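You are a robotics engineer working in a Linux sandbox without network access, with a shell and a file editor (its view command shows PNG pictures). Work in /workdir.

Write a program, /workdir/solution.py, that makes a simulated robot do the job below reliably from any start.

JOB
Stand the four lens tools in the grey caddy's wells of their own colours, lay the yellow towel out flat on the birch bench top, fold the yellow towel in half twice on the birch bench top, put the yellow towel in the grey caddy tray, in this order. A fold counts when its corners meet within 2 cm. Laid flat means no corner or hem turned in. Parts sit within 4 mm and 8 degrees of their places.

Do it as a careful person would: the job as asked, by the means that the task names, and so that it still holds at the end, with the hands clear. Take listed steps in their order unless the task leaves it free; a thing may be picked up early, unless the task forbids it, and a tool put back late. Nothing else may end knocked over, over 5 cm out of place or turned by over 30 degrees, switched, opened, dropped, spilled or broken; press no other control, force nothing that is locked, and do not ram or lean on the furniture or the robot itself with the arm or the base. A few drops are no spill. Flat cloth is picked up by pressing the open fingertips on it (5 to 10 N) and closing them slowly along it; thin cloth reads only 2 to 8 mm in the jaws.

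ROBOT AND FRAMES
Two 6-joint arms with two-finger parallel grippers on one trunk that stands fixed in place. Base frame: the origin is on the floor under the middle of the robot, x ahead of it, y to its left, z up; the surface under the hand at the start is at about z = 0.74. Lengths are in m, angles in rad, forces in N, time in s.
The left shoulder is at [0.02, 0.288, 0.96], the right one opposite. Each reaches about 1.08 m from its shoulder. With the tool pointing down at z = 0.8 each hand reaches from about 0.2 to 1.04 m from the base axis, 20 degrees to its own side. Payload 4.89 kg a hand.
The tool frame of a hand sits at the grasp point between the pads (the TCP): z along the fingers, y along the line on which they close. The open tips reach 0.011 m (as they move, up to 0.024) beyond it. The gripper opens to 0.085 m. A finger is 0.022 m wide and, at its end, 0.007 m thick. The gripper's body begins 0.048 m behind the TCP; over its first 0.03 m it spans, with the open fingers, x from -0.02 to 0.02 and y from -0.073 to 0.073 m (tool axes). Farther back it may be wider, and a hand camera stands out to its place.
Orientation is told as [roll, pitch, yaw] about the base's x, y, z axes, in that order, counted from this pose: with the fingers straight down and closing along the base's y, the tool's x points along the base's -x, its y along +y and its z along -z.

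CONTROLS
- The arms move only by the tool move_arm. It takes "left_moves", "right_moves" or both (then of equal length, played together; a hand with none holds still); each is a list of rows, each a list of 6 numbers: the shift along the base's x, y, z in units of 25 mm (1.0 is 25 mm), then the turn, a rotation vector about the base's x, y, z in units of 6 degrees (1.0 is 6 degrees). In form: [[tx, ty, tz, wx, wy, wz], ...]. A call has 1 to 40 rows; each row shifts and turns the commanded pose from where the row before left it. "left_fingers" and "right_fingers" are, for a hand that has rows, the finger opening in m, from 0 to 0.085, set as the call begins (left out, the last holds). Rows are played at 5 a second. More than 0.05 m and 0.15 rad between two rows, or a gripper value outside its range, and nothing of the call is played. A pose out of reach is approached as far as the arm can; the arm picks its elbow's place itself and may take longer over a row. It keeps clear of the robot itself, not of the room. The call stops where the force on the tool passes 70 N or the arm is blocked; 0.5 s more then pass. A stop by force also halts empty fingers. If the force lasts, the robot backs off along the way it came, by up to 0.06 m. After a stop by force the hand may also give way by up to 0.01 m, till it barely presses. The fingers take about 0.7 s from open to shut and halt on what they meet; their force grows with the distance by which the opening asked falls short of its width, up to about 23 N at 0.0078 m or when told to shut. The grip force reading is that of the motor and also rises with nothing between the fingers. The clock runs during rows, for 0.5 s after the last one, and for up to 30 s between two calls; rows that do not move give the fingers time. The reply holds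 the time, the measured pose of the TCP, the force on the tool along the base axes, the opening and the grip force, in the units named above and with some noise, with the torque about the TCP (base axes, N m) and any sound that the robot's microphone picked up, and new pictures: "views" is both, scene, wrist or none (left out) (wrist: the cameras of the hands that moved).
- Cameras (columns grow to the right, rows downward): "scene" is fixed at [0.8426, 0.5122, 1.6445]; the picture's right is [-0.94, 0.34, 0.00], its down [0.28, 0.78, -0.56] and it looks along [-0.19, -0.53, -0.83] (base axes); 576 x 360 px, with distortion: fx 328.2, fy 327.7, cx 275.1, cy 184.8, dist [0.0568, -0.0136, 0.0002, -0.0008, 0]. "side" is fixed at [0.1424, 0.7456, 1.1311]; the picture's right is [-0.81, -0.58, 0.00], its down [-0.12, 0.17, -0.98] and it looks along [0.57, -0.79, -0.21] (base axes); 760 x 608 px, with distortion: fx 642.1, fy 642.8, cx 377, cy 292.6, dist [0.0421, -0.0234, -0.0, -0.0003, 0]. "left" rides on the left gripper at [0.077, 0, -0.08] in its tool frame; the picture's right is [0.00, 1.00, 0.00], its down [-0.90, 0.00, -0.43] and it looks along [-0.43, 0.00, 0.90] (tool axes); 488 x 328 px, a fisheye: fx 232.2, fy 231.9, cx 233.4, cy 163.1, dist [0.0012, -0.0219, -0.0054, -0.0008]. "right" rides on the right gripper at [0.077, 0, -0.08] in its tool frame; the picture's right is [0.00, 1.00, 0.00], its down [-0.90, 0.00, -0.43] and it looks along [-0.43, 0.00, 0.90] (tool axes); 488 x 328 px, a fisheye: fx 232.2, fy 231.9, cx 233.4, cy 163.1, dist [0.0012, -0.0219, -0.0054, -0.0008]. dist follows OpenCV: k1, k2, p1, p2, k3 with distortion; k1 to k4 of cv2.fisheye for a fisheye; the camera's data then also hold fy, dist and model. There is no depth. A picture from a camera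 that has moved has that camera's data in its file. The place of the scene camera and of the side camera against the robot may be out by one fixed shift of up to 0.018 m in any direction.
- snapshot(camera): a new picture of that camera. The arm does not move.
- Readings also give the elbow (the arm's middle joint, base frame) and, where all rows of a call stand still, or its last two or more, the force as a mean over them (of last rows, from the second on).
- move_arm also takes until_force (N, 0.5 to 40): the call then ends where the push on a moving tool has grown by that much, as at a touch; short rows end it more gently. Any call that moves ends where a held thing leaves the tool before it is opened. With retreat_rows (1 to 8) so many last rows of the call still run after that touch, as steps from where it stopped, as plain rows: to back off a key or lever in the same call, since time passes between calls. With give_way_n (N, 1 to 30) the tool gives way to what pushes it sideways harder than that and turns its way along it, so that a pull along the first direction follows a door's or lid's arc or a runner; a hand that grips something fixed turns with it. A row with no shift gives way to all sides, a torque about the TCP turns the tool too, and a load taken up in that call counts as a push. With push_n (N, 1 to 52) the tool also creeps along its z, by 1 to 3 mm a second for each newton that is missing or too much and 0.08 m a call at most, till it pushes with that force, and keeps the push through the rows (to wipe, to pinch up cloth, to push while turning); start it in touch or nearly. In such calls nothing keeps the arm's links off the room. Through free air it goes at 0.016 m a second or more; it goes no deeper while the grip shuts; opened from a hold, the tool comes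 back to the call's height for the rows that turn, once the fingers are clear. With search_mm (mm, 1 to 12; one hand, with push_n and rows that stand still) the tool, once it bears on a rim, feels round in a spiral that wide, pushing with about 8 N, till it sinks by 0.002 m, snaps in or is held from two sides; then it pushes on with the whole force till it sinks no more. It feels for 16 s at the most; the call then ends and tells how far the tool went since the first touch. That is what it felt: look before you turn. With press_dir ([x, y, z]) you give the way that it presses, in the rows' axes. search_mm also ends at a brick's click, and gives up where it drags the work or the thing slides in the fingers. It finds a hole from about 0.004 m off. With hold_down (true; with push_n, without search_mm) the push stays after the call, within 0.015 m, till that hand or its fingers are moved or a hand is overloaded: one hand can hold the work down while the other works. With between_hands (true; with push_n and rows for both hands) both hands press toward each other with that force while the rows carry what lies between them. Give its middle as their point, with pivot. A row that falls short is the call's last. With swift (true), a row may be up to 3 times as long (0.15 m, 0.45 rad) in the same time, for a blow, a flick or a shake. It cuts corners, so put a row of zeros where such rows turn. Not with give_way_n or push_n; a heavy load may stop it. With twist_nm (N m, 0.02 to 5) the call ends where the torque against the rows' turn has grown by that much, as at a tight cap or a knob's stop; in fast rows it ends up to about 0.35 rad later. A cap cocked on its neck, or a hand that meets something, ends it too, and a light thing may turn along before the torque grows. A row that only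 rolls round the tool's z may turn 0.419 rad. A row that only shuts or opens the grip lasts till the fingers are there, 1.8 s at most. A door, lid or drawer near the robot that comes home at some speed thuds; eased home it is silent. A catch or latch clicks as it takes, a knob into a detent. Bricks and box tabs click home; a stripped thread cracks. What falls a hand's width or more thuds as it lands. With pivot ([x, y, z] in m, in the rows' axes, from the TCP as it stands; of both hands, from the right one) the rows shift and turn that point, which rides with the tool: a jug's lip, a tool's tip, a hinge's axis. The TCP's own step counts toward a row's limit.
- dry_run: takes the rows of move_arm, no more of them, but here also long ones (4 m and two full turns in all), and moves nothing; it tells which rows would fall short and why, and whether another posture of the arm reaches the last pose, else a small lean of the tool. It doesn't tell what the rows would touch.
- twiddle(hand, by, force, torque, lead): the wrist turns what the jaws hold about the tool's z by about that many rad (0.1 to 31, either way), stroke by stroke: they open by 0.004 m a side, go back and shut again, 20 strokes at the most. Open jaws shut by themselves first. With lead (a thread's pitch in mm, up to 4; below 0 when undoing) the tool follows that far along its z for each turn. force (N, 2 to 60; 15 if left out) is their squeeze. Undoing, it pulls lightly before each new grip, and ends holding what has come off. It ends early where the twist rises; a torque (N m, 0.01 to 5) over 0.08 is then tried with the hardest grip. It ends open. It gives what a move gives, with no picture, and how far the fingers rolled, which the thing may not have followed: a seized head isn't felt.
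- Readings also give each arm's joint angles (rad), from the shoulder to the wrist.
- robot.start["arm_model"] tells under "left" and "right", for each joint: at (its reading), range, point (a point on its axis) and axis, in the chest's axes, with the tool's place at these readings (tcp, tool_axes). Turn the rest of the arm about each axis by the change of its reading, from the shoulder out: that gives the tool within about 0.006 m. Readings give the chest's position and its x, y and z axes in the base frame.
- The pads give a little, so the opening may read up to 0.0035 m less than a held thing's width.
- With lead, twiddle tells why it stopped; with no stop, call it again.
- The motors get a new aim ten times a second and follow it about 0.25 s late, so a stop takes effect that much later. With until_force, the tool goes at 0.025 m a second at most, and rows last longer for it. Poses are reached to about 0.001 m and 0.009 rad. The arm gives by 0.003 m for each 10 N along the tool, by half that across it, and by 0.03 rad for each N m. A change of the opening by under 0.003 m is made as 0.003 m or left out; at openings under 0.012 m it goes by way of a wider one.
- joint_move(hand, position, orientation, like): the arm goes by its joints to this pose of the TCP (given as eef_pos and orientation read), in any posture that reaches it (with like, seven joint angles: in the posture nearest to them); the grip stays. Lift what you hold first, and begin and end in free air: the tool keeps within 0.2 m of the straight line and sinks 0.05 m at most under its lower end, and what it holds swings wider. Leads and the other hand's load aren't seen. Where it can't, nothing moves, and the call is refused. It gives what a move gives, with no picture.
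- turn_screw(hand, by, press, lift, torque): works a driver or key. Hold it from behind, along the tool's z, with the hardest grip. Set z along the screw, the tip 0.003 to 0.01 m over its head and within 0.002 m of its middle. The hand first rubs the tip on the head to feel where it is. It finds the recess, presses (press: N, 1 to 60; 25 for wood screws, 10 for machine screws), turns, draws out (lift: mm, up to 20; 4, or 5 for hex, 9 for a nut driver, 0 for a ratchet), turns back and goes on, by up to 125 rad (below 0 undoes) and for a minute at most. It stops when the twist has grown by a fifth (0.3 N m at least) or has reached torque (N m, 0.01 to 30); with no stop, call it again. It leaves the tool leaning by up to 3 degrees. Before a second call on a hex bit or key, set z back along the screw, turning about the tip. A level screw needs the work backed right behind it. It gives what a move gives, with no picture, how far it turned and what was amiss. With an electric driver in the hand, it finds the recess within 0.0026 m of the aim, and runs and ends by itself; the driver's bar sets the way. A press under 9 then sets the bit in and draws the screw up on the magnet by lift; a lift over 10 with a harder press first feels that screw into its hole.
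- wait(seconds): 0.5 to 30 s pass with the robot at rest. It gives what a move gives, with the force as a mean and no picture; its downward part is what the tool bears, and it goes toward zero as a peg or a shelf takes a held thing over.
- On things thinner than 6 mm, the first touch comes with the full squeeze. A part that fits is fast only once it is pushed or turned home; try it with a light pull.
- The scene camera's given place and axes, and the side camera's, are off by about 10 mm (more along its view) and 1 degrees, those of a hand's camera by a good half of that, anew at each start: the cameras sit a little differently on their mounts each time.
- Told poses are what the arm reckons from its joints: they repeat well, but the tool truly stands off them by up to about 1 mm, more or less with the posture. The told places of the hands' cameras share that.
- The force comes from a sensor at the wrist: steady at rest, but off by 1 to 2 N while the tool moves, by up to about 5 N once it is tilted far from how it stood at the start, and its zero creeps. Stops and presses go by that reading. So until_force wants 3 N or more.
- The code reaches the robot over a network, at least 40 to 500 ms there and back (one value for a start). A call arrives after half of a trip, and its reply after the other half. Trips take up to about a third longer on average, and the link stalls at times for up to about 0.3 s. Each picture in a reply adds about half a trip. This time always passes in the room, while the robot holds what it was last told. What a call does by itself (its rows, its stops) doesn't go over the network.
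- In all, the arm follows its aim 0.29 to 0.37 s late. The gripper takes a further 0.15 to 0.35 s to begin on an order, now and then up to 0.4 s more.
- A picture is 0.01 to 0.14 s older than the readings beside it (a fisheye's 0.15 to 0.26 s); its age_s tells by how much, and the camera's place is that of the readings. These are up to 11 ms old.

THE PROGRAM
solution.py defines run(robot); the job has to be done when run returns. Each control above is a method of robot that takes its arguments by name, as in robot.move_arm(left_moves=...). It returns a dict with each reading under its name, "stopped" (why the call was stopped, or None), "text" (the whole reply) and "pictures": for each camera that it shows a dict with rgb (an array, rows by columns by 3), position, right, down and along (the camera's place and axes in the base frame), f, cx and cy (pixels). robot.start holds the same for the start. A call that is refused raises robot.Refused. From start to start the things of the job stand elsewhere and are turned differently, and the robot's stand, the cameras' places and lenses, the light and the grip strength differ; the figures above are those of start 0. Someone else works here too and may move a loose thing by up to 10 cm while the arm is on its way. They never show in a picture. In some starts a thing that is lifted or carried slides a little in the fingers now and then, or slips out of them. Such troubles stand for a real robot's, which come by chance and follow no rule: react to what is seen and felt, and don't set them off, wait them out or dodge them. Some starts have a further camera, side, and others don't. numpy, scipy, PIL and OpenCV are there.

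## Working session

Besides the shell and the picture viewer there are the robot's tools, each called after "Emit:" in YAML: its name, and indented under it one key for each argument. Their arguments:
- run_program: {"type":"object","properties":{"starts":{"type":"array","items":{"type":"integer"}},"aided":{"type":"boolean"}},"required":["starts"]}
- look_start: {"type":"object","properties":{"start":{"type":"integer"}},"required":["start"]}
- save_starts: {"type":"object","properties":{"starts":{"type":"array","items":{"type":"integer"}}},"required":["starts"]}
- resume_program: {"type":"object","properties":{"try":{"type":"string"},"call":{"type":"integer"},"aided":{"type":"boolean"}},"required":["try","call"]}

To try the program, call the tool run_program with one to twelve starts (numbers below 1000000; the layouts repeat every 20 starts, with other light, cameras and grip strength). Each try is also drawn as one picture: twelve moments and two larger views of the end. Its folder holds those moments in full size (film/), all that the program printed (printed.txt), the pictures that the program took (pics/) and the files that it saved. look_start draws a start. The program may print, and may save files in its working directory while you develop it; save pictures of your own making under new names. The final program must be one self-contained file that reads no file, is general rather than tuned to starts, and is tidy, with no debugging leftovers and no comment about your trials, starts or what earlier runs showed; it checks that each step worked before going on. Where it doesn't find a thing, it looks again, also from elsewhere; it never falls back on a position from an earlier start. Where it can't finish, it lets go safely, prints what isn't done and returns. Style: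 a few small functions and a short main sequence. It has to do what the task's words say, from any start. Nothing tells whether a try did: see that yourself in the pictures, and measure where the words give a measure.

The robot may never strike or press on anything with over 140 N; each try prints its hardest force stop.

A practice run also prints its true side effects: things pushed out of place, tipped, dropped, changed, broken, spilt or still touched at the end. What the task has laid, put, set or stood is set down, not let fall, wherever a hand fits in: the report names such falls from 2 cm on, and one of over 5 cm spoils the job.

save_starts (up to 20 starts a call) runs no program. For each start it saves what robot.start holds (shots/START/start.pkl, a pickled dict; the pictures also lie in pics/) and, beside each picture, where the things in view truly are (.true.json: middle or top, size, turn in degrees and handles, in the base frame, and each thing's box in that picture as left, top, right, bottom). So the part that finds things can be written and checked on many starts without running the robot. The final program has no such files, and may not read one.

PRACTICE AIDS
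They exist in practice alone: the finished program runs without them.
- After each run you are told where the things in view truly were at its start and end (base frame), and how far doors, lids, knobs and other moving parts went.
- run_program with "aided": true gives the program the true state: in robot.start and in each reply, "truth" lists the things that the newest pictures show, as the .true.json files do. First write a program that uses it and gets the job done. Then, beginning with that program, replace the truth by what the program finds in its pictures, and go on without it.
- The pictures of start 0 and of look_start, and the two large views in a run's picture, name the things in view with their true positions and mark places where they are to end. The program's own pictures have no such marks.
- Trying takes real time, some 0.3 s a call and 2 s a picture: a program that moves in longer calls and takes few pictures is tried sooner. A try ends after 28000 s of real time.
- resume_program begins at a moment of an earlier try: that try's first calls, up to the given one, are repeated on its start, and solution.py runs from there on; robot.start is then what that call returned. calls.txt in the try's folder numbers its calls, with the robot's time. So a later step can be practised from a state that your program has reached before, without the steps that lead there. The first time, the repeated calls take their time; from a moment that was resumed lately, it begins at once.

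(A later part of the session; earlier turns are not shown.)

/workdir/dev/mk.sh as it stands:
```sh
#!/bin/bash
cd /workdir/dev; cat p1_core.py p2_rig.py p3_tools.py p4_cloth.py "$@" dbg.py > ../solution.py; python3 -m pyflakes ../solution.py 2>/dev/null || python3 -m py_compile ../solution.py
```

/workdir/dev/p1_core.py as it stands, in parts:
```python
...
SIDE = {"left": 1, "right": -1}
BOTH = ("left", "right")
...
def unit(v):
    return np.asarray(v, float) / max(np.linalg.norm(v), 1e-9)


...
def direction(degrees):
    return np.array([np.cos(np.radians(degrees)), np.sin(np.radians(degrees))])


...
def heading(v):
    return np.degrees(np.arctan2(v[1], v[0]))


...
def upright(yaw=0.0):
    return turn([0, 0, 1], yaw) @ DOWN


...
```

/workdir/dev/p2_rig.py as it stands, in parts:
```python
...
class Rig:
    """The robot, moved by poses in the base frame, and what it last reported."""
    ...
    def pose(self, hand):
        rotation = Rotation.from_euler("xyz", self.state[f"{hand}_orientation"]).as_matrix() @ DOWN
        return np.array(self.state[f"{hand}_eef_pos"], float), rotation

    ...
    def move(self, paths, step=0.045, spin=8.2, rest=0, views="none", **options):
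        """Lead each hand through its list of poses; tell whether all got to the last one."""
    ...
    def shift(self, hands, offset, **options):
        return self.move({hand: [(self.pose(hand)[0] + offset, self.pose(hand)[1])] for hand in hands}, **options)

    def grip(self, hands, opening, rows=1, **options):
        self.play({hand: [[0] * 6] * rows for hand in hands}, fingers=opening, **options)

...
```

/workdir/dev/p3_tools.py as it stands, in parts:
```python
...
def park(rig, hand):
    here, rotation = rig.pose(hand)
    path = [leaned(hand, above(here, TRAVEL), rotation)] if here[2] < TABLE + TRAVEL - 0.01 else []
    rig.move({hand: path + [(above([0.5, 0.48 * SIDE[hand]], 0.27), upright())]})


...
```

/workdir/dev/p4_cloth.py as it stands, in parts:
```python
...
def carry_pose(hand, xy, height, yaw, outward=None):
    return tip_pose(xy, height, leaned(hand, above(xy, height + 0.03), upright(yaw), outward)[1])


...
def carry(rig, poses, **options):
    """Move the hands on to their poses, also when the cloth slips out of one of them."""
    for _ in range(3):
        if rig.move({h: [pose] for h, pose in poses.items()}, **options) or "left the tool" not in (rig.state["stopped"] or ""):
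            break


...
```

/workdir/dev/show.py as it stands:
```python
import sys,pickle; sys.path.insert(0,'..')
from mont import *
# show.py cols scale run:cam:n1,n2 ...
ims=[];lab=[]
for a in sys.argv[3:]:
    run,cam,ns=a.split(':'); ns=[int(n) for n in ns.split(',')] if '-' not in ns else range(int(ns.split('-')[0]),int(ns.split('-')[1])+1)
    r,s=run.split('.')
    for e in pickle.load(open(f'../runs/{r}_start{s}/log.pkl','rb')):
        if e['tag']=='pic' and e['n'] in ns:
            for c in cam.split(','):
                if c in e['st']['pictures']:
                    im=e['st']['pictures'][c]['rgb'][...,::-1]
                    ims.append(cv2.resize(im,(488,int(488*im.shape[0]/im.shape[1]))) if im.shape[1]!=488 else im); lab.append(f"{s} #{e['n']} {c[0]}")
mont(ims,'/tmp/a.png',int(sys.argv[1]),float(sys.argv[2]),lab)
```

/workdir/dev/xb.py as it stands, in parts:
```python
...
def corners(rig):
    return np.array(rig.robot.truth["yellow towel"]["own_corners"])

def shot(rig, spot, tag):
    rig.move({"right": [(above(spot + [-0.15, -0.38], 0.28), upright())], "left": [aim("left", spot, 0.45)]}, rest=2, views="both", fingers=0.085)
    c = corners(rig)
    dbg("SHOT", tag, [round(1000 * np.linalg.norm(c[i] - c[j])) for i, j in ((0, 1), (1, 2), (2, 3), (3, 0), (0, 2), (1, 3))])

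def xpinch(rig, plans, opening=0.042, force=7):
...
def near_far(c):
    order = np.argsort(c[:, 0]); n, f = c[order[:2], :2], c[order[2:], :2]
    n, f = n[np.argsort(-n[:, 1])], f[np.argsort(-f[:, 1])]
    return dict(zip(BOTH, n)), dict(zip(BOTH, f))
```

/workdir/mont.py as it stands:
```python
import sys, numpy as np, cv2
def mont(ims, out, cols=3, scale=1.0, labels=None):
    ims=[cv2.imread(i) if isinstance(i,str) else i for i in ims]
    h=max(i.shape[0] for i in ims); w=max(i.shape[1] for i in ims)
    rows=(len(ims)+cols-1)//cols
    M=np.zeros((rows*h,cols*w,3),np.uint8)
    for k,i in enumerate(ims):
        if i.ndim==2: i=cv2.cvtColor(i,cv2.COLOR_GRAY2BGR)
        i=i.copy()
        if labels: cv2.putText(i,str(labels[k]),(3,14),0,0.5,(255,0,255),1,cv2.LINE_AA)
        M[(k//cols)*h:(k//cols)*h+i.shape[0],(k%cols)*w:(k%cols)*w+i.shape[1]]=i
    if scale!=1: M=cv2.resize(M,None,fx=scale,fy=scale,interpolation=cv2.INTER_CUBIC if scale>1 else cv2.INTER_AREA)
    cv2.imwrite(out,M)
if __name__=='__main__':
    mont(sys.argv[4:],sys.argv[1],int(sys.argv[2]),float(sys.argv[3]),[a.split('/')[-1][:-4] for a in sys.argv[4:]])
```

```bash
cd /workdir/dev; cut -c1-700 ../runs/009_start8/dbg.txt | head -8;  cut -c1-260 ../runs/009_start8/dbg.txt | tail -n +9; python3 show.py 4 0.75 009.8:left,scene:8,9,10,11,12,13,15,17
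```

```text
DRY {'stopped': None, 'text': 'every row is in reach', 'every row is in reach': '', 'truth': [{'name': 'blue spray bottle', 'centre': [0.704, -0.067, 0.791], 'size': [0.032, 0.032, 0.095], 'yaw': 16.0, 'tilt': 0, 'foot_top_z': [0.744, 0.839]}, {'name': 'red blower', 'centre': [0.705, -0.127, 0.8], 'size': [0.046, 0.046, 0.112], 'yaw': -30.0, 'tilt': 0, 'foot_top_z': [0.744, 0.856]}, {'name': 'green swab tube', 'centre': [0.642, -0.171, 0.753], 'size': [0.027, 0.027, 0.08], 'yaw': -147.0, 'tilt': 89, 'foot_top_z': [0.734, 0.773]}, {'name': 'orange brush', 'centre': [0.704, -0.237, 0.785], 'size': [0.02, 0.02, 0.082], 'yaw': -63.0, 'tilt': 0, 'foot_top_z': [0.744, 0.826]}, {'name': 'yellow tow
DRY {'stopped': None, 'text': 'every row is in reach', 'every row is in reach': '', 'truth': [{'name': 'blue spray bottle', 'centre': [0.704, -0.067, 0.791], 'size': [0.032, 0.032, 0.095], 'yaw': 16.0, 'tilt': 0, 'foot_top_z': [0.744, 0.839]}, {'name': 'red blower', 'centre': [0.705, -0.127, 0.8], 'size': [0.046, 0.046, 0.112], 'yaw': -30.0, 'tilt': 0, 'foot_top_z': [0.744, 0.856]}, {'name': 'green swab tube', 'centre': [0.642, -0.171, 0.753], 'size': [0.027, 0.027, 0.08], 'yaw': -147.0, 'tilt': 89, 'foot_top_z': [0.734, 0.773]}, {'name': 'orange brush', 'centre': [0.704, -0.237, 0.785], 'size': [0.02, 0.02, 0.082], 'yaw': -63.0, 'tilt': 0, 'foot_top_z': [0.744, 0.826]}, {'name': 'yellow tow
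#1 t=251.4 r=7 9 L [0.7772, 0.197, 1.0982] [0, 9, 0] F[-0.6, 0.1, 0.1] w0.0853/0 R [0.5902, -0.1828, 1.0193] [0, 0, 0] F[-0.5, -0.3, -0.8] w0.0853/0 {'views': 'both', 'right_fingers': 0.085, 'left_fingers': 0.085}
      towel [[0.869, 0.329, 0.758], [0.629, 0.34, 0.741], [0.632, 0.027, 0.744], [0.873, 0.044, 0.756]] 0.763 0.87
SHOT begin [241, 313, 242, 285, 384, 384]
#2 t=255.2 r=12 14 L [0.7496, 0.3164, 0.7943] [0, 0, -89] F[-0.3, -0.2, 0.1] w0.0451/0 R [0.7521, 0.0542, 0.7951] [0, 0, 91] F[-0.3, -0.1, 0.4] w0.0451/0 {'left_fingers': 0.045, 'right_fingers': 0.045}
#3 t=256.4 r=16 2 L [0.7483, 0.3169, 0.7721] [0, 0, -89] F[-0.5, 0.1, 0.1] w0.0451/0 R [0.7519, 0.053, 0.7717] [0, 0, 91] F[0.1, -0.3, 0.4] w0.0451/0 {'views': 'wrist'}
#4 t=258.0 r=19 3 L [0.7486, 0.3172, 0.7639] [0, 0, -89] F[-0.2, -0.2, 0.9] w0.0451/0 R [0.7521, 0.0533, 0.7634] [0, 0, 91] F[0.0, -0.9, 0.6] w0.0451/0 {'push_n': 7, 'press_dir': [0, 0, -1]}
#5 t=264.2 r=51 3 L [0.7491, 0.3165, 0.7656] [0, 0, -89] F[-1.0, 0.4, 6.5] w0.0024/15 R [0.7534, 0.0533, 0.7654] [0, 0, 91] F[0.7, -0.3, 8.0] w0.0059/5 {'push_n': 7, 'press_dir': [0, 0, -1], 'views': 'wrist', 'left_fingers': 0.0, 'right_fingers': 0.0}
      towel [[0.845, 0.336, 0.768], [0.655, 0.345, 0.741], [0.649, 0.03, 0.744], [0.862, 0.052, 0.756]] 0.768 0.76
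#6 t=266.3 r=63 2 L [0.7488, 0.3163, 0.7827] [0, 0, -89] F[-0.3, -0.1, -0.7] w0.0024/15 R [0.7524, 0.053, 0.7806] [1, 0, 91] F[0.6, 0.1, -0.9] w0.0019/35 {'views': 'both'}
      towel [[0.845, 0.334, 0.768], [0.659, 0.348, 0.741], [0.643, 0.034, 0.744], [0.857, 0.052, 0.756]] 0.77 0.75
#7 t=268.2 r=73 4 L [0.7508, 0.3171, 0.8539] [0, 0, -90] F[-0.5, 0.0, -0.7] w0.0024/15 R [0.7509, 0.0528, 0.8542] [0, 0, 90] F[0.1, -0.1, -0.9] w0.0019/35 {'views': 'both'}
      towel [[0.84, 0.328, 0.774], [0.717, 0.348, 0.743], [0.704, 0.034, 0.742], [0.815, 0.046, 0.758]] 0.844 0.45
#8 t=270.5 r=86 6 L [0.751, 0.3164, 0.954] [0, 0, -90] F[-0.1, -0.4, -0.5] w0.0024/15 R [0.751, 0.0534, 0.9539] [0, 0, 90] F[-0.4, -0.2, -1.0] w0.0019/35 {'views': 'both'}
      towel [[0.772, 0.341, 0.76], [0.746, 0.349, 0.84], [0.734, 0.038, 0.82], [0.768, 0.037, 0.761]] 0.943 0.13
#9 t=272.6 r=96 5 L [0.8299, 0.3164, 0.9346] [0, 0, -90] F[-0.5, -0.2, -0.5] w0.0024/15 R [0.8275, 0.0537, 0.9352] [-6, 0, 90] F[-0.2, 0.2, -0.4] w0.0019/35 {'views': 'both'}
      towel [[0.85, 0.338, 0.741], [0.82, 0.348, 0.82], [0.812, 0.036, 0.801], [0.846, 0.039, 0.744]] 0.925 0.13
#10 t=274.6 r=107 5 L [0.7711, 0.317, 0.8736] [0, 0, -90] F[-0.3, 0.1, -0.1] w0.0024/15 R [0.7714, 0.0544, 0.8735] [0, 0, 90] F[0.1, -0.2, -0.3] w0.0019/35 {'views': 'both'}
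      towel [[0.838, 0.336, 0.741], [0.774, 0.349, 0.759], [0.749, 0.037, 0.743], [0.833, 0.041, 0.741]] 0.863 0.25
#11 t=276.9 r=119 6 L [0.6911, 0.3163, 0.7939] [0, 0, -90] F[-0.2, 0.0, 0.3] w0.0024/15 R [0.691, 0.0526, 0.7944] [0, 0, 90] F[0.5, -0.3, 0.2] w0.0019/35 {'views': 'both'}
      towel [[0.836, 0.337, 0.741], [0.764, 0.349, 0.741], [0.754, 0.037, 0.741], [0.834, 0.039, 0.741]] 0.784 0.5
#12 t=278.4 r=128 2 L [0.6656, 0.3163, 0.7715] [0, 0, -90] F[0.2, -0.4, 0.3] w0.0024/15 R [0.666, 0.0536, 0.7723] [0, 0, 90] F[1.0, -0.1, -0.3] w0.0019/35 {'views': 'both'}
      towel [[0.833, 0.341, 0.741], [0.755, 0.35, 0.741], [0.747, 0.038, 0.741], [0.831, 0.035, 0.741]] 0.762 0.57
#13 t=280.3 r=136 1 L [0.6657, 0.3162, 0.7716] [0, 0, -90] F[-0.1, 0.0, 0.2] w0.0257/0 R [0.6659, 0.0538, 0.7716] [0, 0, 90] F[0.7, -0.3, -0.3] w0.0251/0 {'views': 'both', 'left_fingers': 0.025, 'right_fingers': 0.025}
      towel [[0.834, 0.34, 0.741], [0.755, 0.349, 0.741], [0.747, 0.038, 0.741], [0.831, 0.035, 0.741]] 0.76 0.57
#14 t=281.9 r=143 3 L [0.6651, 0.3161, 0.872] [0, 0, -90] F[-0.3, 0.2, -0.1] w0.0257/0 R [0.6655, 0.0533, 0.8717] [0, 0, 90] F[-0.4, -0.3, -0.5] w0.0251/0 {'views': 'both'}
      towel [[0.834, 0.339, 0.741], [0.755, 0.349, 0.741], [0.747, 0.038, 0.741], [0.831, 0.035, 0.741]] 0.758 0.58
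#15 t=285.6 r=149 13 L [0.7772, 0.1972, 1.0979] [0, 9, 0] F[-0.8, -0.1, -0.2] w0.0853/0 R [0.5898, -0.1821, 1.0205] [0, 0, 0] F[0.4, -0.4, -0.5] w0.0848/0 {'views': 'both', 'right_fingers': 0.085, 'left_fingers': 0.085}
SHOT fold1 [80, 311, 84, 304, 313, 323]
```

View /tmp/a.png

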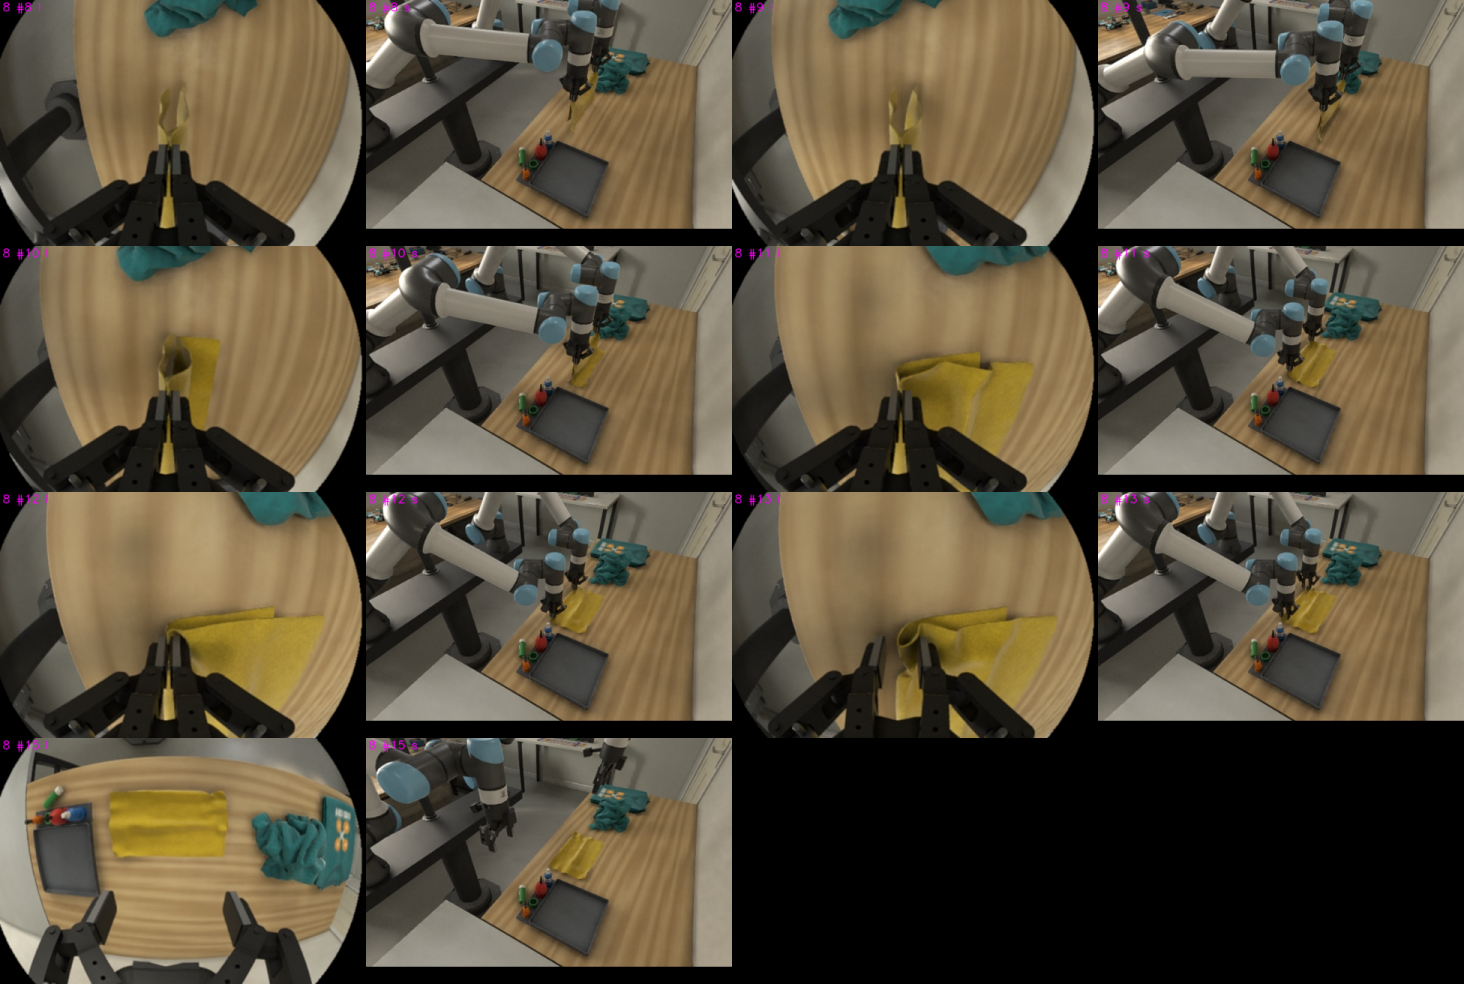

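```bash
cd /workdir/dev; cat >> xb.py <<'E'

def xdrape(rig, spot, opening=0.036):
    n, f = near_far(corners(rig))
    xy = {h: n[h] - (opening / 2 - 0.004) * direction(135 * SIDE[h]) for h in BOTH}
    xpinch(rig, {h: (xy[h], upright(45 * SIDE[h])) for h in BOTH}, opening)
    half = np.linalg.norm(xy["left"] - xy["right"]) / 2
    def go(x, z, **k):
        carry(rig, {h: carry_pose(h, np.array([x, spot[1] + SIDE[h] * half]), z, 45 * SIDE[h], [1, 0]) for h in BOTH}, views="both", **k)
    go(spot[0] - 0.05, 0.2); go(spot[0], 0.35)
    rig.move({h: [(rig.pose(h)[0] + [0, SIDE[h] * (0.21 - half), 0], rig.pose(h)[1])] for h in BOTH}, step=0.005, until_force=3, views="both")
    half = (rig.pose("left")[0][1] - rig.pose("right")[0][1]) / 2 - 0.003
    go(spot[0] + 0.16, 0.32); go(spot[0] - 0.09, 0.04, step=0.03); go(spot[0] - 0.125, 0.004, step=0.015)
    rig.grip(BOTH, 0.04, views="both")
    rig.shift(BOTH, [0, 0, 0.1], views="both")

def xfold1(rig, spot, bias=0.0):
    n, f = near_far(corners(rig))
    mid = {h: (n[h] + f[h]) / 2 + [bias, 0] for h in BOTH}
    across = unit(mid["left"] - mid["right"]); a = heading(across) - 90
    xy = {h: mid[h] - SIDE[h] * 0.018 * across for h in BOTH}
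    xpinch(rig, {h: (xy[h], upright(a - 90 * SIDE[h])) for h in BOTH}, 0.045)
    half = np.linalg.norm(xy["left"] - xy["right"]) / 2
    c = (xy["left"] + xy["right"]) / 2
    def go(x, z, **k):
        carry(rig, {h: carry_pose(h, np.array([x, c[1] + SIDE[h] * half]), z, -90 * SIDE[h], [1, 0]) for h in BOTH}, step=0.02, views="both", **k)
    go(c[0], 0.17); go(c[0] + 0.08, 0.16); go(c[0] - 0.06, 0.03); go(c[0] - 0.085, 0.008)
    rig.grip(BOTH, 0.025, views="both")
    rig.shift(BOTH, [0, 0, 0.1], views="both")
E
cat > x3.py <<'E'
def run(robot):
    rig = Rig(robot)
    spot = np.array([0.76, 0.19])
    shot(rig, spot, "begin")
    xdrape(rig, spot)
    shot(rig, spot, "draped")
    xfold1(rig, spot)
    shot(rig, spot, "fold1")
E
./mk.sh xb.py x3.py
```

```text
(no output)
```

Emit:
resume_program:
  try: "005_start8"
  call: 96
  aided: true

```text
start 8: the program ran to its end; ended at 309 s after 27 calls; force stops 0; side effects: none; picture: runs/010_start8/film.png
truly, at the start (base frame, m): blue spray bottle middle [0.616, -0.183, 0.787], turned 16.0 degrees; red blower middle [0.58, 0.147, 0.796], turned 15.0 degrees; green swab tube middle [0.636, -0.287, 0.78], turned -158.0 degrees; orange brush middle [0.598, -0.082, 0.781], turned -56.0 degrees; yellow towel middle [0.769, 0.212, 0.759], its own corners [[0.795, 0.225, 0.745], [0.88, 0.221, 0.757], [0.708, 0.121, 0.741], [0.648, 0.191, 0.741]], 26% lying open; birch bench top top [0.902, 0.35, 0.74], turned -90.0 degrees; grey caddy tray top [0.845, -0.15, 0.744], turned -90.0 degrees; grey caddy middle [0.817, -0.15, 0.753], turned -90.0 degrees; teal t-shirt middle [0.792, 0.563, 0.784], its own corners (two of the hem, then the upper outer ends) [[0.698, 0.555, 0.743], [0.802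, 0.581, 0.742], [0.711, 0.434, 0.752], [0.723, 0.622, 0.741]], the middle of its top edge [0.902, 0.531, 0.745], 12% lying open
truly, at the end (base frame, m): blue spray bottle middle [0.704, -0.067, 0.791], turned 16.0 degrees; red blower middle [0.705, -0.127, 0.8], turned -30.0 degrees; green swab tube middle [0.642, -0.171, 0.753], turned -147.0 degrees; orange brush middle [0.704, -0.237, 0.785], turned -63.0 degrees; yellow towel middle [0.804, 0.369, 0.753], its own corners [[0.816, 0.452, 0.741], [0.63, 0.402, 0.741], [0.824, 0.36, 0.753], [0.861, 0.272, 0.741]], 42% lying open; birch bench top top [0.902, 0.35, 0.74], turned -90.0 degrees; grey caddy tray top [0.845, -0.15, 0.744], turned -90.0 degrees; grey caddy middle [0.817, -0.15, 0.753], turned -90.0 degrees
```

```bash
cd /workdir/dev; cut -c1-200 ../runs/010_start8/dbg.txt; python3 show.py 4 0.75 010.8:left:1,6,8,9,11,12,13,14,15,19,22,25,26,27,28,29
```

```text
#1 t=251.0 r=5 9 L [0.7974, 0.1895, 1.0982] [0, 9, 0] F[-0.7, 0.1, 0.0] w0.0853/0 R [0.6098, -0.1893, 1.0194] [0, 0, 0] F[0.0, -0.3, -0.9] w0.0853/0 {'views': 'both', 'right_fingers': 0.085, 'left_fin
      towel [[0.869, 0.329, 0.758], [0.629, 0.34, 0.741], [0.632, 0.027, 0.744], [0.873, 0.044, 0.756]] 0.763 0.87
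SHOT begin [241, 313, 242, 285, 384, 384]
#2 t=254.0 r=9 9 L [0.6389, 0.3308, 0.7936] [0, 0, 45] F[0.0, 0.0, 0.3] w0.0359/0 R [0.6424, 0.0365, 0.7941] [0, 0, -45] F[-0.1, 0.4, -0.1] w0.0359/0 {'left_fingers': 0.036, 'right_fingers': 0.036}
#3 t=255.2 r=12 2 L [0.6388, 0.3291, 0.7728] [0, 0, 45] F[-0.3, -0.5, 0.2] w0.0359/0 R [0.6415, 0.0369, 0.7729] [0, 0, -45] F[-0.2, 0.1, 0.2] w0.0359/0 {'views': 'wrist'}
#4 t=256.8 r=15 3 L [0.6387, 0.3289, 0.7649] [0, 0, 45] F[-0.2, -0.2, 0.8] w0.0359/0 R [0.6419, 0.0369, 0.7646] [0, 0, -45] F[0.0, -0.2, 1.6] w0.0365/0 {'push_n': 7, 'press_dir': [0, 0, -1]}
#5 t=259.2 r=24 3 L [0.6394, 0.3291, 0.7657] [0, 0, 45] F[-1.2, -2.5, 6.8] w0.0016/34 R [0.6421, 0.0377, 0.7655] [0, 0, -45] F[1.0, 0.1, 7.3] w0.0000/26 {'push_n': 7, 'press_dir': [0, 0, -1], 'views':
      towel [[0.86, 0.332, 0.756], [0.639, 0.329, 0.741], [0.642, 0.038, 0.741], [0.865, 0.047, 0.756]] 0.764 0.87
#6 t=260.4 r=30 2 L [0.6391, 0.33, 0.783] [0, 0, 45] F[-0.2, 0.1, -0.2] w0.0016/35 R [0.641, 0.0365, 0.7818] [0, 0, -45] F[0.0, -0.3, -0.1] w0.0000/26 {'views': 'both'} stopped in row 2 (right hand): 
      towel [[0.86, 0.332, 0.756], [0.638, 0.33, 0.758], [0.628, 0.032, 0.748], [0.865, 0.047, 0.756]] 0.769 0.87
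#7 t=262.5 r=38 5 L [0.7094, 0.3367, 0.9641] [0, 0, 45] F[-0.1, 0.0, -0.4] w0.0016/35 R [0.71, 0.0434, 0.9632] [0, 0, -45] F[-0.3, -0.2, -0.4] w0.0000/26 {'views': 'both'}
      towel [[0.882, 0.391, 0.768], [0.709, 0.337, 0.939], [0.572, 0.167, 0.749], [0.805, 0.114, 0.756]] 0.95 0.63
#8 t=264.4 r=47 4 L [0.7602, 0.3364, 1.1138] [0, 0, 45] F[-0.3, 0.0, -0.4] w0.0016/35 R [0.7567, 0.0438, 1.1166] [6, -6, -45] F[-0.3, -0.1, -1.0] w0.0000/26 {'views': 'both'}
      towel [[0.718, 0.467, 0.838], [0.76, 0.336, 1.089], [0.681, 0.318, 0.819], [0.787, 0.263, 0.762]] 1.1 0.18
#9 t=268.1 r=66 13 L [0.7602, 0.4006, 1.1136] [0, 0, 45] F[-0.1, -0.6, -0.3] w0.0016/35 R [0.7567, -0.02, 1.1167] [6, -6, -45] F[-0.1, 0.6, -0.1] w0.0000/26 {'views': 'both', 'until_force': 3}
      towel [[0.717, 0.522, 0.834], [0.76, 0.4, 1.089], [0.684, 0.348, 0.821], [0.786, 0.309, 0.763]] 1.099 0.19
#10 t=270.0 r=83 4 L [0.9166, 0.3969, 1.0867] [-6, -6, 45] F[0.2, -0.1, -0.2] w0.0016/35 R [0.9077, -0.0171, 1.0894] [22, -21, -49] F[-0.6, 1.5, -0.7] w0.0000/26 {'views': 'both'}
      towel [[0.949, 0.464, 0.787], [0.92, 0.397, 1.062], [0.868, 0.378, 0.781], [0.875, 0.315, 0.775]] 1.074 0.18
#11 t=273.7 r=111 13 L [0.6691, 0.3978, 0.8042] [0, 0, 45] F[0.0, -0.1, 0.1] w0.0016/35 R [0.6695, -0.0168, 0.8033] [0, 0, -45] F[0.2, -0.6, -0.5] w0.0000/26 {'views': 'both'}
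      towel [[0.839, 0.453, 0.741], [0.669, 0.397, 0.78], [0.836, 0.37, 0.759], [0.892, 0.286, 0.741]] 0.79 0.4
#12 t=275.6 r=126 4 L [0.6351, 0.3965, 0.7681] [0, 0, 45] F[0.1, -0.1, 0.0] w0.0016/35 R [0.6353, -0.0179, 0.7679] [0, 0, -45] F[0.3, -0.2, 0.0] w0.0000/26 {'views': 'both'}
      towel [[0.816, 0.452, 0.741], [0.635, 0.397, 0.743], [0.824, 0.361, 0.753], [0.862, 0.272, 0.741]] 0.784 0.41
#13 t=277.9 r=141 1 L [0.6352, 0.3965, 0.7682] [0, 0, 45] F[-0.3, -0.1, -0.2] w0.0397/0 R [0.6355, -0.0179, 0.7679] [0, 0, -45] F[0.4, -0.6, -0.3] w0.0400/0 {'views': 'both', 'left_fingers': 0.04, 'ri
      towel [[0.816, 0.452, 0.741], [0.632, 0.4, 0.741], [0.824, 0.36, 0.753], [0.862, 0.272, 0.741]] 0.783 0.42
#14 t=279.7 r=150 3 L [0.6355, 0.3966, 0.8681] [0, 0, 45] F[-0.4, 0.3, -0.4] w0.0397/0 R [0.6355, -0.0178, 0.8681] [0, 0, -45] F[0.0, 0.4, -0.5] w0.0400/0 {'views': 'both'}
#15 t=282.7 r=156 10 L [0.797, 0.1896, 1.0987] [0, 9, 0] F[-0.8, -0.1, 0.4] w0.0853/0 R [0.6096, -0.1901, 1.02] [0, 0, 0] F[-0.8, -0.4, -0.3] w0.0853/0 {'views': 'both', 'right_fingers': 0.085, 'left_
SHOT draped [191, 196, 97, 186, 93, 263]
#16 t=287.7 r=161 22 L [0.8071, 0.3945, 0.8383] [0, 0, -136] F[-0.1, 0.1, 0.1] w0.0451/0 R [0.7576, 0.3475, 0.8548] [2, -32, 44] F[0.0, 1.2, -1.1] w0.0451/0 {'left_fingers': 0.045, 'right_fingers': 0.
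#17 t=288.7 r=165 6 L [0.8074, 0.3941, 0.8278] [0, 0, -136] F[-0.3, -0.1, 0.1] w0.0451/0 R [0.757, 0.347, 0.8532] [2, -31, 43] F[-0.2, 1.2, -1.6] w0.0451/0 {'views': 'wrist'} right hand out of reach, 
#18 t=290.3 r=166 3 L [0.807, 0.3944, 0.8185] [0, 0, -136] F[-0.4, -0.2, 0.2] w0.0451/0 R [0.757, 0.3467, 0.8432] [2, -31, 43] F[0.3, 1.3, -0.8] w0.0451/0 {'push_n': 7, 'press_dir': [0, 0, -1]}
#19 t=292.3 r=170 3 L [0.8068, 0.3941, 0.813] [0, 0, -136] F[0.0, -0.2, 0.0] w0.0000/28 R [0.7569, 0.3466, 0.8334] [2, -31, 43] F[0.1, 0.9, -1.3] w0.0000/28 {'push_n': 7, 'press_dir': [0, 0, -1], 'vie
#20 t=293.7 r=174 2 L [0.8074, 0.3941, 0.8323] [0, 0, -136] F[-0.3, -0.2, -0.4] w0.0000/28 R [0.7563, 0.3465, 0.8532] [2, -31, 43] F[-0.2, 1.0, -1.8] w0.0000/29 {'views': 'both'}
#21 t=295.5 r=179 10 L [0.7969, 0.3978, 0.873] [1, 0, -118] F[0.1, -0.1, -0.5] w0.0000/28 R [0.7566, 0.342, 0.8763] [-25, -29, 63] F[-0.5, 1.3, -1.6] w0.0000/28 {'views': 'both'} right hand out of rea
#22 t=296.8 r=184 7 L [0.8068, 0.3979, 0.8809] [0, 0, -114] F[-0.2, -0.2, -0.5] w0.0000/28 R [0.7581, 0.3413, 0.8765] [-26, -28, 64] F[-0.5, 1.9, -1.7] w0.0000/28 {'views': 'both'} right hand out of r
#23 t=299.3 r=190 7 L [0.7233, 0.4043, 0.7941] [0, 0, -90] F[0.0, 0.1, -0.3] w0.0000/28 R [0.706, 0.3377, 0.7981] [-68, -4, 88] F[-0.8, 2.3, 0.1] w0.0000/28 {'views': 'both'} right hand out of reach, 
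#24 t=301.4 r=202 4 L [0.7021, 0.4039, 0.7749] [0, -1, -90] F[0.8, 1.3, -0.1] w0.0000/28 R [0.6832, 0.3386, 0.7743] [-39, 0, 90] F[-1.5, -0.2, 0.3] w0.0000/29 {'views': 'both'} left hand out of reach,
      towel [[0.816, 0.452, 0.741], [0.632, 0.4, 0.741], [0.824, 0.361, 0.753], [0.862, 0.272, 0.741]] 0.784 0.42
#25 t=303.2 r=215 1 L [0.702, 0.4037, 0.775] [0, 0, -90] F[-0.4, 0.9, 0.0] w0.0248/0 R [0.6834, 0.3384, 0.7744] [-39, 0, 90] F[0.1, 0.8, -0.1] w0.0248/0 {'views': 'both', 'left_fingers': 0.025, 'right
      towel [[0.816, 0.452, 0.741], [0.631, 0.4, 0.741], [0.825, 0.361, 0.753], [0.861, 0.272, 0.741]] 0.783 0.42
#26 t=304.9 r=225 3 L [0.7019, 0.404, 0.8743] [0, 0, -90] F[-0.8, 0.8, -0.6] w0.0248/0 R [0.6835, 0.3383, 0.8738] [-39, 0, 90] F[-0.4, 0.0, -0.7] w0.0248/0 {'views': 'both'}
      towel [[0.816, 0.452, 0.741], [0.63, 0.402, 0.741], [0.824, 0.36, 0.753], [0.861, 0.272, 0.741]] 0.783 0.42
#27 t=309.0 r=231 15 L [0.7971, 0.1885, 1.0982] [0, 9, 0] F[-0.4, -0.2, -0.2] w0.0853/0 R [0.6093, -0.1896, 1.0204] [0, 0, 0] F[0.4, -0.2, -0.1] w0.0853/0 {'views': 'both', 'right_fingers': 0.085, 'le
SHOT fold1 [193, 199, 96, 186, 93, 265]
```

View /tmp/a.png

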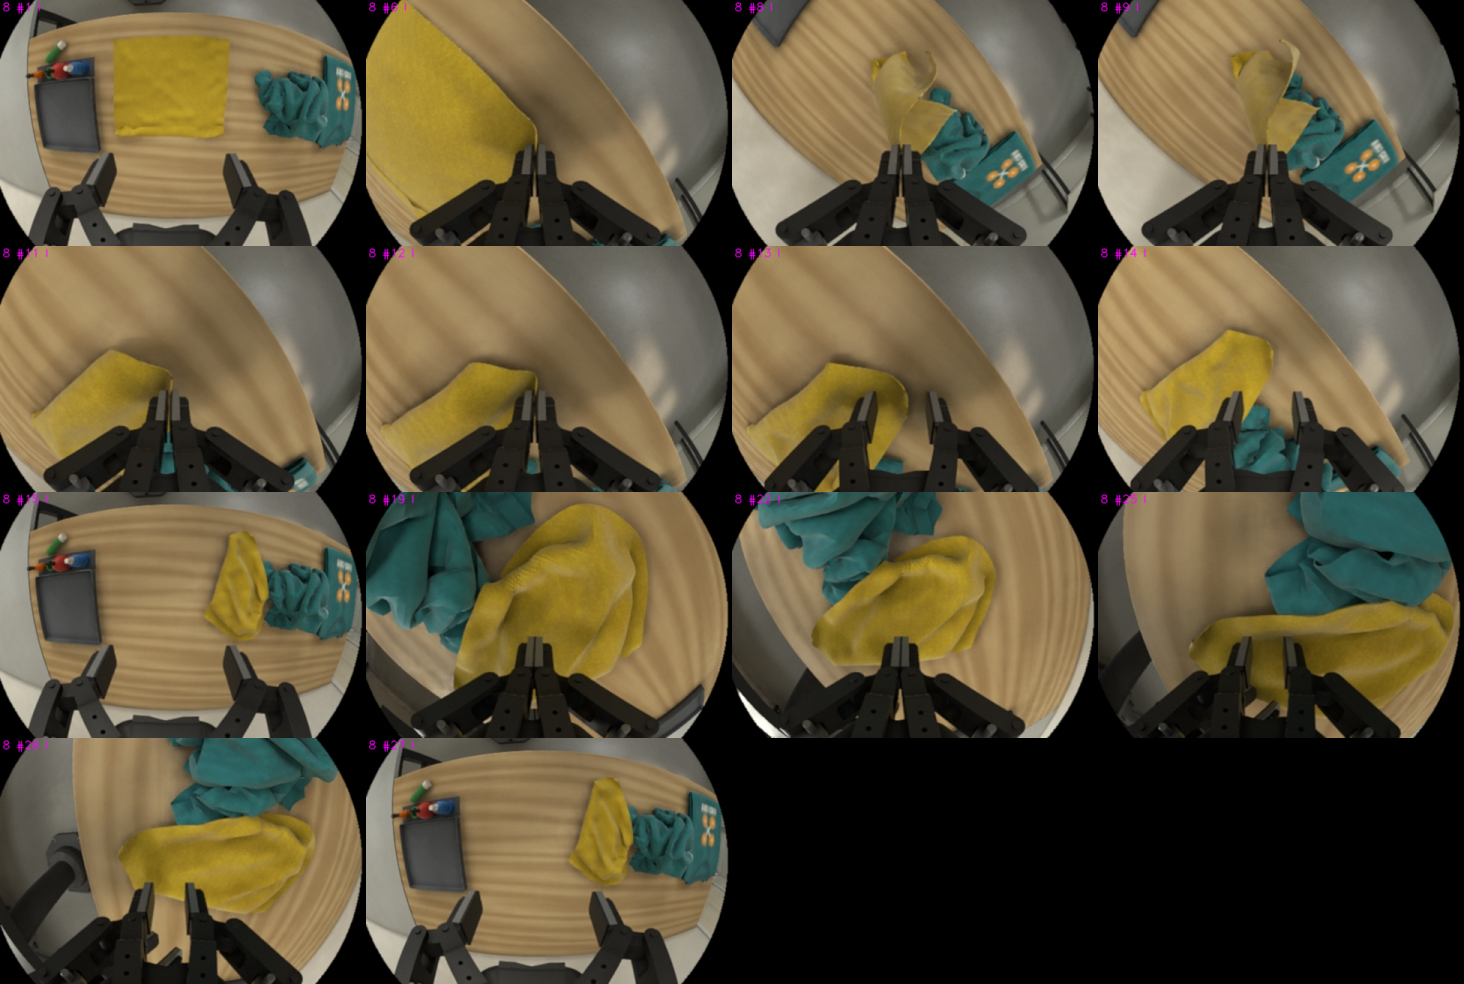

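```bash
cd /workdir/dev; cat >> xb.py <<'E'

def xfold2(rig, spot, inset, opening, force, hand="right", way=-1):
    c = corners(rig)[:, :2]
    l, r = c[c[:, 1] > c[:, 1].mean()].mean(axis=0), c[c[:, 1] < c[:, 1].mean()].mean(axis=0)
    a = heading(l - r) - 90
    xy = (l + r) / 2 - inset * direction(a)
    park(rig, "left" if hand == "right" else "right")
    xpinch(rig, {hand: (xy, upright(a))}, opening, force)
    def go(dy, z, **k):
        carry(rig, {hand: carry_pose(hand, xy + [0, dy * way], z, 0)}, step=0.02, views="both", **k)
    go(0, 0.08); go(0, 0.18); go(-0.08, 0.16); go(0, 0.09); go(0.06, 0.035); go(0.085, 0.012)
    rig.grip([hand], 0.03, views="both")
    rig.shift([hand], [0, 0, 0.1], views="both")
E
cat > x3.py <<'E'
def run(robot):
    rig = Rig(robot)
    spot = np.array([0.76, 0.19])
    shot(rig, spot, "begin")
    xfold1(rig, spot, 0.04)
    shot(rig, spot, "fold1")
    xfold2(rig, spot, 0.07, 0.06, 10)
    shot(rig, spot, "fold2")
E
./mk.sh xb.py x3.py
```

```text
(no output)
```

Emit:
resume_program:
  try: "005_start8"
  call: 96
  aided: true

```text
start 8: the program ran to its end; ended at 313 s after 28 calls; force stops 0; side effects: none; picture: runs/011_start8/film.png
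truly, at the start (base frame, m): blue spray bottle middle [0.616, -0.183, 0.787], turned 16.0 degrees; red blower middle [0.58, 0.147, 0.796], turned 15.0 degrees; green swab tube middle [0.636, -0.287, 0.78], turned -158.0 degrees; orange brush middle [0.598, -0.082, 0.781], turned -56.0 degrees; yellow towel middle [0.769, 0.212, 0.759], its own corners [[0.795, 0.225, 0.745], [0.88, 0.221, 0.757], [0.708, 0.121, 0.741], [0.648, 0.191, 0.741]], 26% lying open; birch bench top top [0.902, 0.35, 0.74], turned -90.0 degrees; grey caddy tray top [0.845, -0.15, 0.744], turned -90.0 degrees; grey caddy middle [0.817, -0.15, 0.753], turned -90.0 degrees; teal t-shirt middle [0.792, 0.563, 0.784], its own corners (two of the hem, then the upper outer ends) [[0.698, 0.555, 0.743], [0.802, 0.581, 0.742], [0.711, 0.434, 0.752], [0.723, 0.622, 0.741]], the middle of its top edge [0.902, 0.531, 0.745], 12% lying open
truly, at the end (base frame, m): blue spray bottle middle [0.704, -0.067, 0.791], turned 16.0 degrees; red blower middle [0.705, -0.127, 0.8], turned -30.0 degrees; green swab tube middle [0.642, -0.171, 0.753], turned -147.0 degrees; orange brush middle [0.704, -0.237, 0.785], turned -63.0 degrees; yellow towel middle [0.773, 0.181, 0.743], its own corners [[0.846, 0.339, 0.742], [0.842, 0.341, 0.741], [0.844, 0.027, 0.741], [0.846, 0.032, 0.741]], 50% lying open; birch bench top top [0.902, 0.35, 0.74], turned -90.0 degrees; grey caddy tray top [0.845, -0.15, 0.744], turned -90.0 degrees; grey caddy middle [0.817, -0.15, 0.753], turned -90.0 degrees
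```

```bash
cd /workdir/dev; cut -c1-200 ../runs/011_start8/dbg.txt | tail -n +18; python3 show.py 4 0.75 011.8:left:10,12,13 011.8:right:18,19,20,21,22,23,24,25,26,27 011.8:scene:21,23 011.8:left:28
```

```text
      towel [[0.846, 0.34, 0.742], [0.842, 0.341, 0.741], [0.844, 0.027, 0.741], [0.845, 0.031, 0.741]] 0.763 0.49
#11 t=276.6 r=109 1 L [0.7059, 0.3162, 0.772] [0, 0, -90] F[-0.1, -0.1, 0.2] w0.0251/0 R [0.7061, 0.054, 0.7721] [0, 0, 90] F[0.0, -0.3, -0.6] w0.0248/0 {'views': 'both', 'left_fingers': 0.025, 'right
      towel [[0.846, 0.339, 0.742], [0.842, 0.341, 0.741], [0.844, 0.027, 0.741], [0.846, 0.032, 0.741]] 0.756 0.5
#12 t=278.3 r=115 3 L [0.7056, 0.3162, 0.8723] [0, 0, -90] F[-0.4, 0.1, -0.5] w0.0251/0 R [0.7058, 0.0535, 0.8723] [0, 0, 90] F[0.3, -0.4, -0.7] w0.0243/0 {'views': 'both'}
#13 t=282.2 r=122 14 L [0.7965, 0.1899, 1.0975] [0, 9, 0] F[-0.9, 0.5, 0.1] w0.0853/0 R [0.6099, -0.1903, 1.0196] [0, 0, 0] F[0.4, -0.4, -0.3] w0.0853/0 {'views': 'both', 'right_fingers': 0.085, 'left
SHOT fold1 [5, 314, 5, 307, 312, 309]
#14 t=285.2 r=125 10 L [0.5002, 0.48, 1.0104] [0, 0, 0] F[0.0, -0.2, 0.1] w0.0853/0 {}
#15 t=288.5 r=128 12 R [0.7736, 0.1832, 0.8184] [2, -3, 0] F[0.5, 0.0, -0.2] w0.0605/0 {'right_fingers': 0.06} right hand out of reach, approached as far as the arm can: row 12 (row 12: joint 3 at its
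#16 t=289.7 r=131 4 R [0.7732, 0.1828, 0.8071] [2, -2, 0] F[-0.1, -0.5, -0.5] w0.0605/0 {'views': 'wrist'} right hand out of reach, approached as far as the arm can: row 2 (row 2: joint 3 at its end (
#17 t=291.4 r=133 3 R [0.7728, 0.1827, 0.7935] [2, -2, 0] F[-0.4, -0.3, 0.7] w0.0605/0 {'push_n': 10, 'press_dir': [0, 0, -1]}
#18 t=293.6 r=138 3 R [0.7729, 0.1828, 0.7851] [2, -2, 0] F[-0.3, -0.2, -0.5] w0.0000/28 {'push_n': 10, 'press_dir': [0, 0, -1], 'views': 'wrist', 'right_fingers': 0.0}
#19 t=294.9 r=141 2 R [0.773, 0.1825, 0.805] [2, -2, 0] F[0.0, -0.2, -0.6] w0.0000/28 {'views': 'both'}
#20 t=296.4 r=146 3 R [0.7714, 0.1822, 0.8462] [6, -7, 0] F[-0.5, 0.1, -1.5] w0.0000/28 {'views': 'both'}
#21 t=298.6 r=151 6 R [0.7705, 0.1817, 0.9468] [8, -9, 0] F[0.2, 0.8, -1.2] w0.0000/28 {'views': 'both'}
#22 t=300.4 r=155 4 R [0.7675, 0.2572, 0.9288] [17, -17, -3] F[0.3, 0.9, -1.0] w0.0000/29 {'views': 'both'}
#23 t=302.7 r=159 6 R [0.772, 0.1822, 0.8557] [6, -7, 0] F[-0.2, 0.5, -1.0] w0.0000/28 {'views': 'both'}
#24 t=304.7 r=163 5 R [0.7737, 0.1247, 0.7993] [0, 0, 0] F[0.3, -0.1, -0.5] w0.0000/28 {'views': 'both'}
#25 t=306.2 r=167 2 R [0.7746, 0.0996, 0.7767] [0, 0, 0] F[0.1, 0.2, -0.7] w0.0000/28 {'views': 'both'}
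#26 t=307.8 r=171 1 R [0.7747, 0.0994, 0.7766] [0, 0, 0] F[0.0, -0.2, -0.5] w0.0300/0 {'views': 'both', 'right_fingers': 0.03}
#27 t=309.4 r=175 3 R [0.7753, 0.0996, 0.8757] [0, 0, 0] F[0.6, -0.4, -0.5] w0.0300/0 {'views': 'both'}
#28 t=312.8 r=181 12 L [0.7968, 0.1902, 1.0983] [0, 9, 0] F[-0.5, 0.2, 0.1] w0.0853/0 R [0.6102, -0.1899, 1.0196] [0, 0, 0] F[0.1, -0.2, 0.0] w0.0848/0 {'views': 'both', 'right_fingers': 0.085, 'left_
SHOT fold2 [5, 314, 5, 307, 312, 309]
```

View /tmp/a.png

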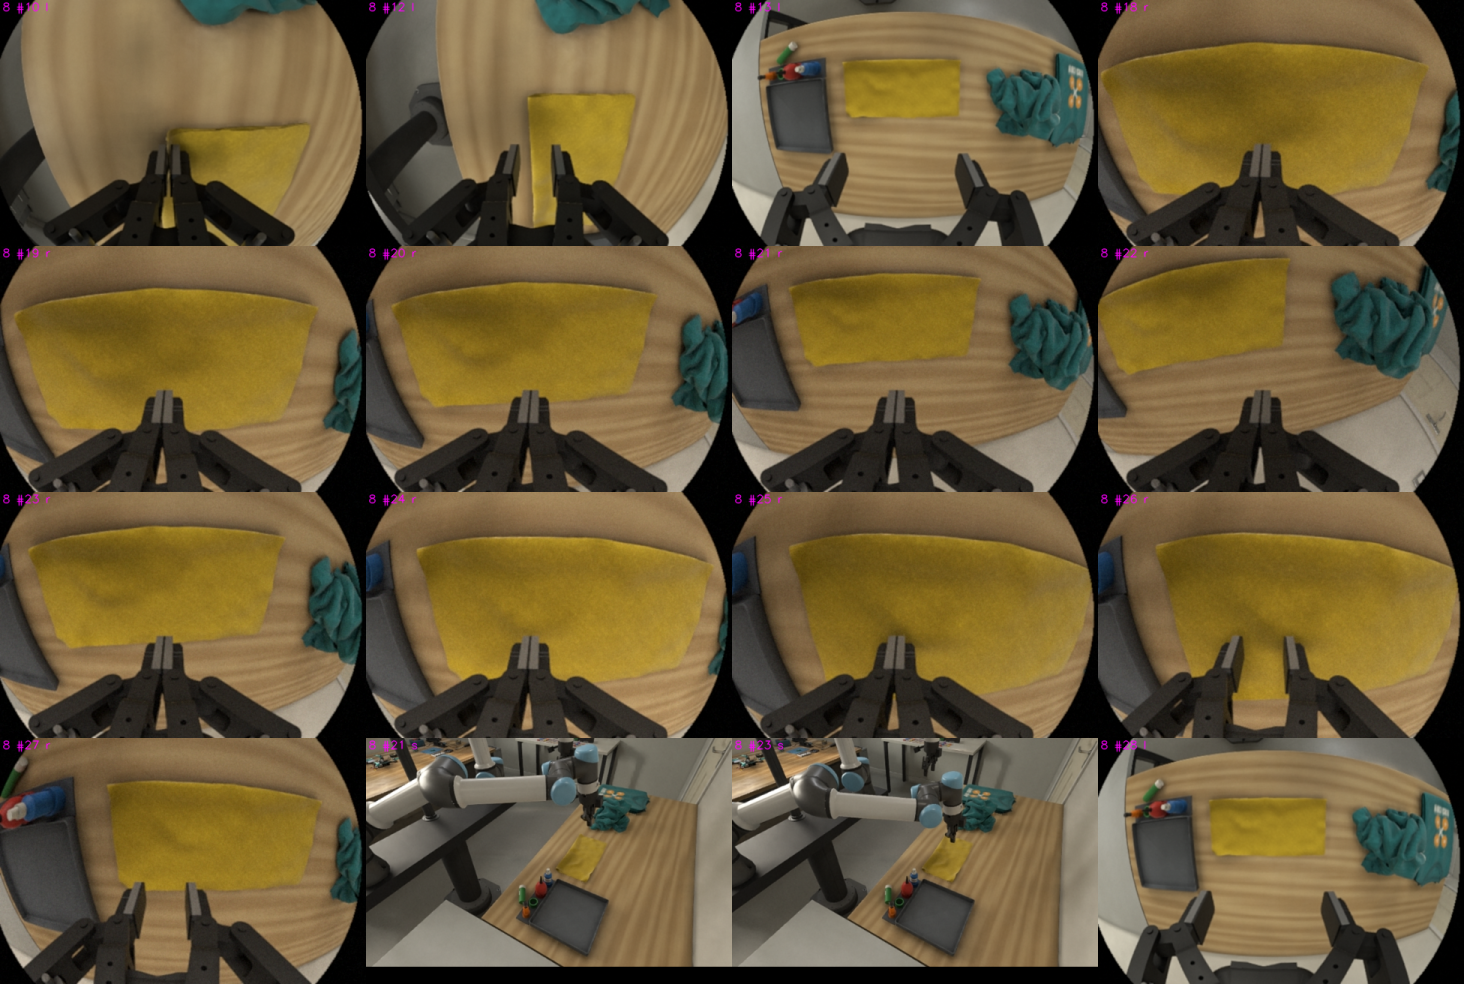

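```bash
cd /workdir/dev; sed -n '1p;95,112p' ../runs/011_start8/calls.txt | cut -c1-150; cat > x3.py <<'E'
def run(robot):
    rig = Rig(robot)
    spot = np.array([0.76, 0.19])
    shot(rig, spot, "fold1")
    xfold2(rig, spot, 0.07, 0.06, 10, "left")
    shot(rig, spot, "fold2")
E
./mk.sh xb.py x3.py
```

```text
1 1.6 s move_arm
95 244.7 s move_arm
96 248.3 s move_arm
97 251.0 s move_arm
98 254.9 s move_arm
99 256.1 s move_arm
100 257.7 s move_arm
101 263.9 s move_arm
102 265.3 s move_arm
103 267.9 s move_arm
104 270.0 s move_arm
105 273.1 s move_arm
106 274.8 s move_arm
107 276.6 s move_arm
108 278.3 s move_arm
109 282.2 s move_arm
110 285.2 s move_arm
111 288.5 s move_arm
112 289.7 s move_arm
```

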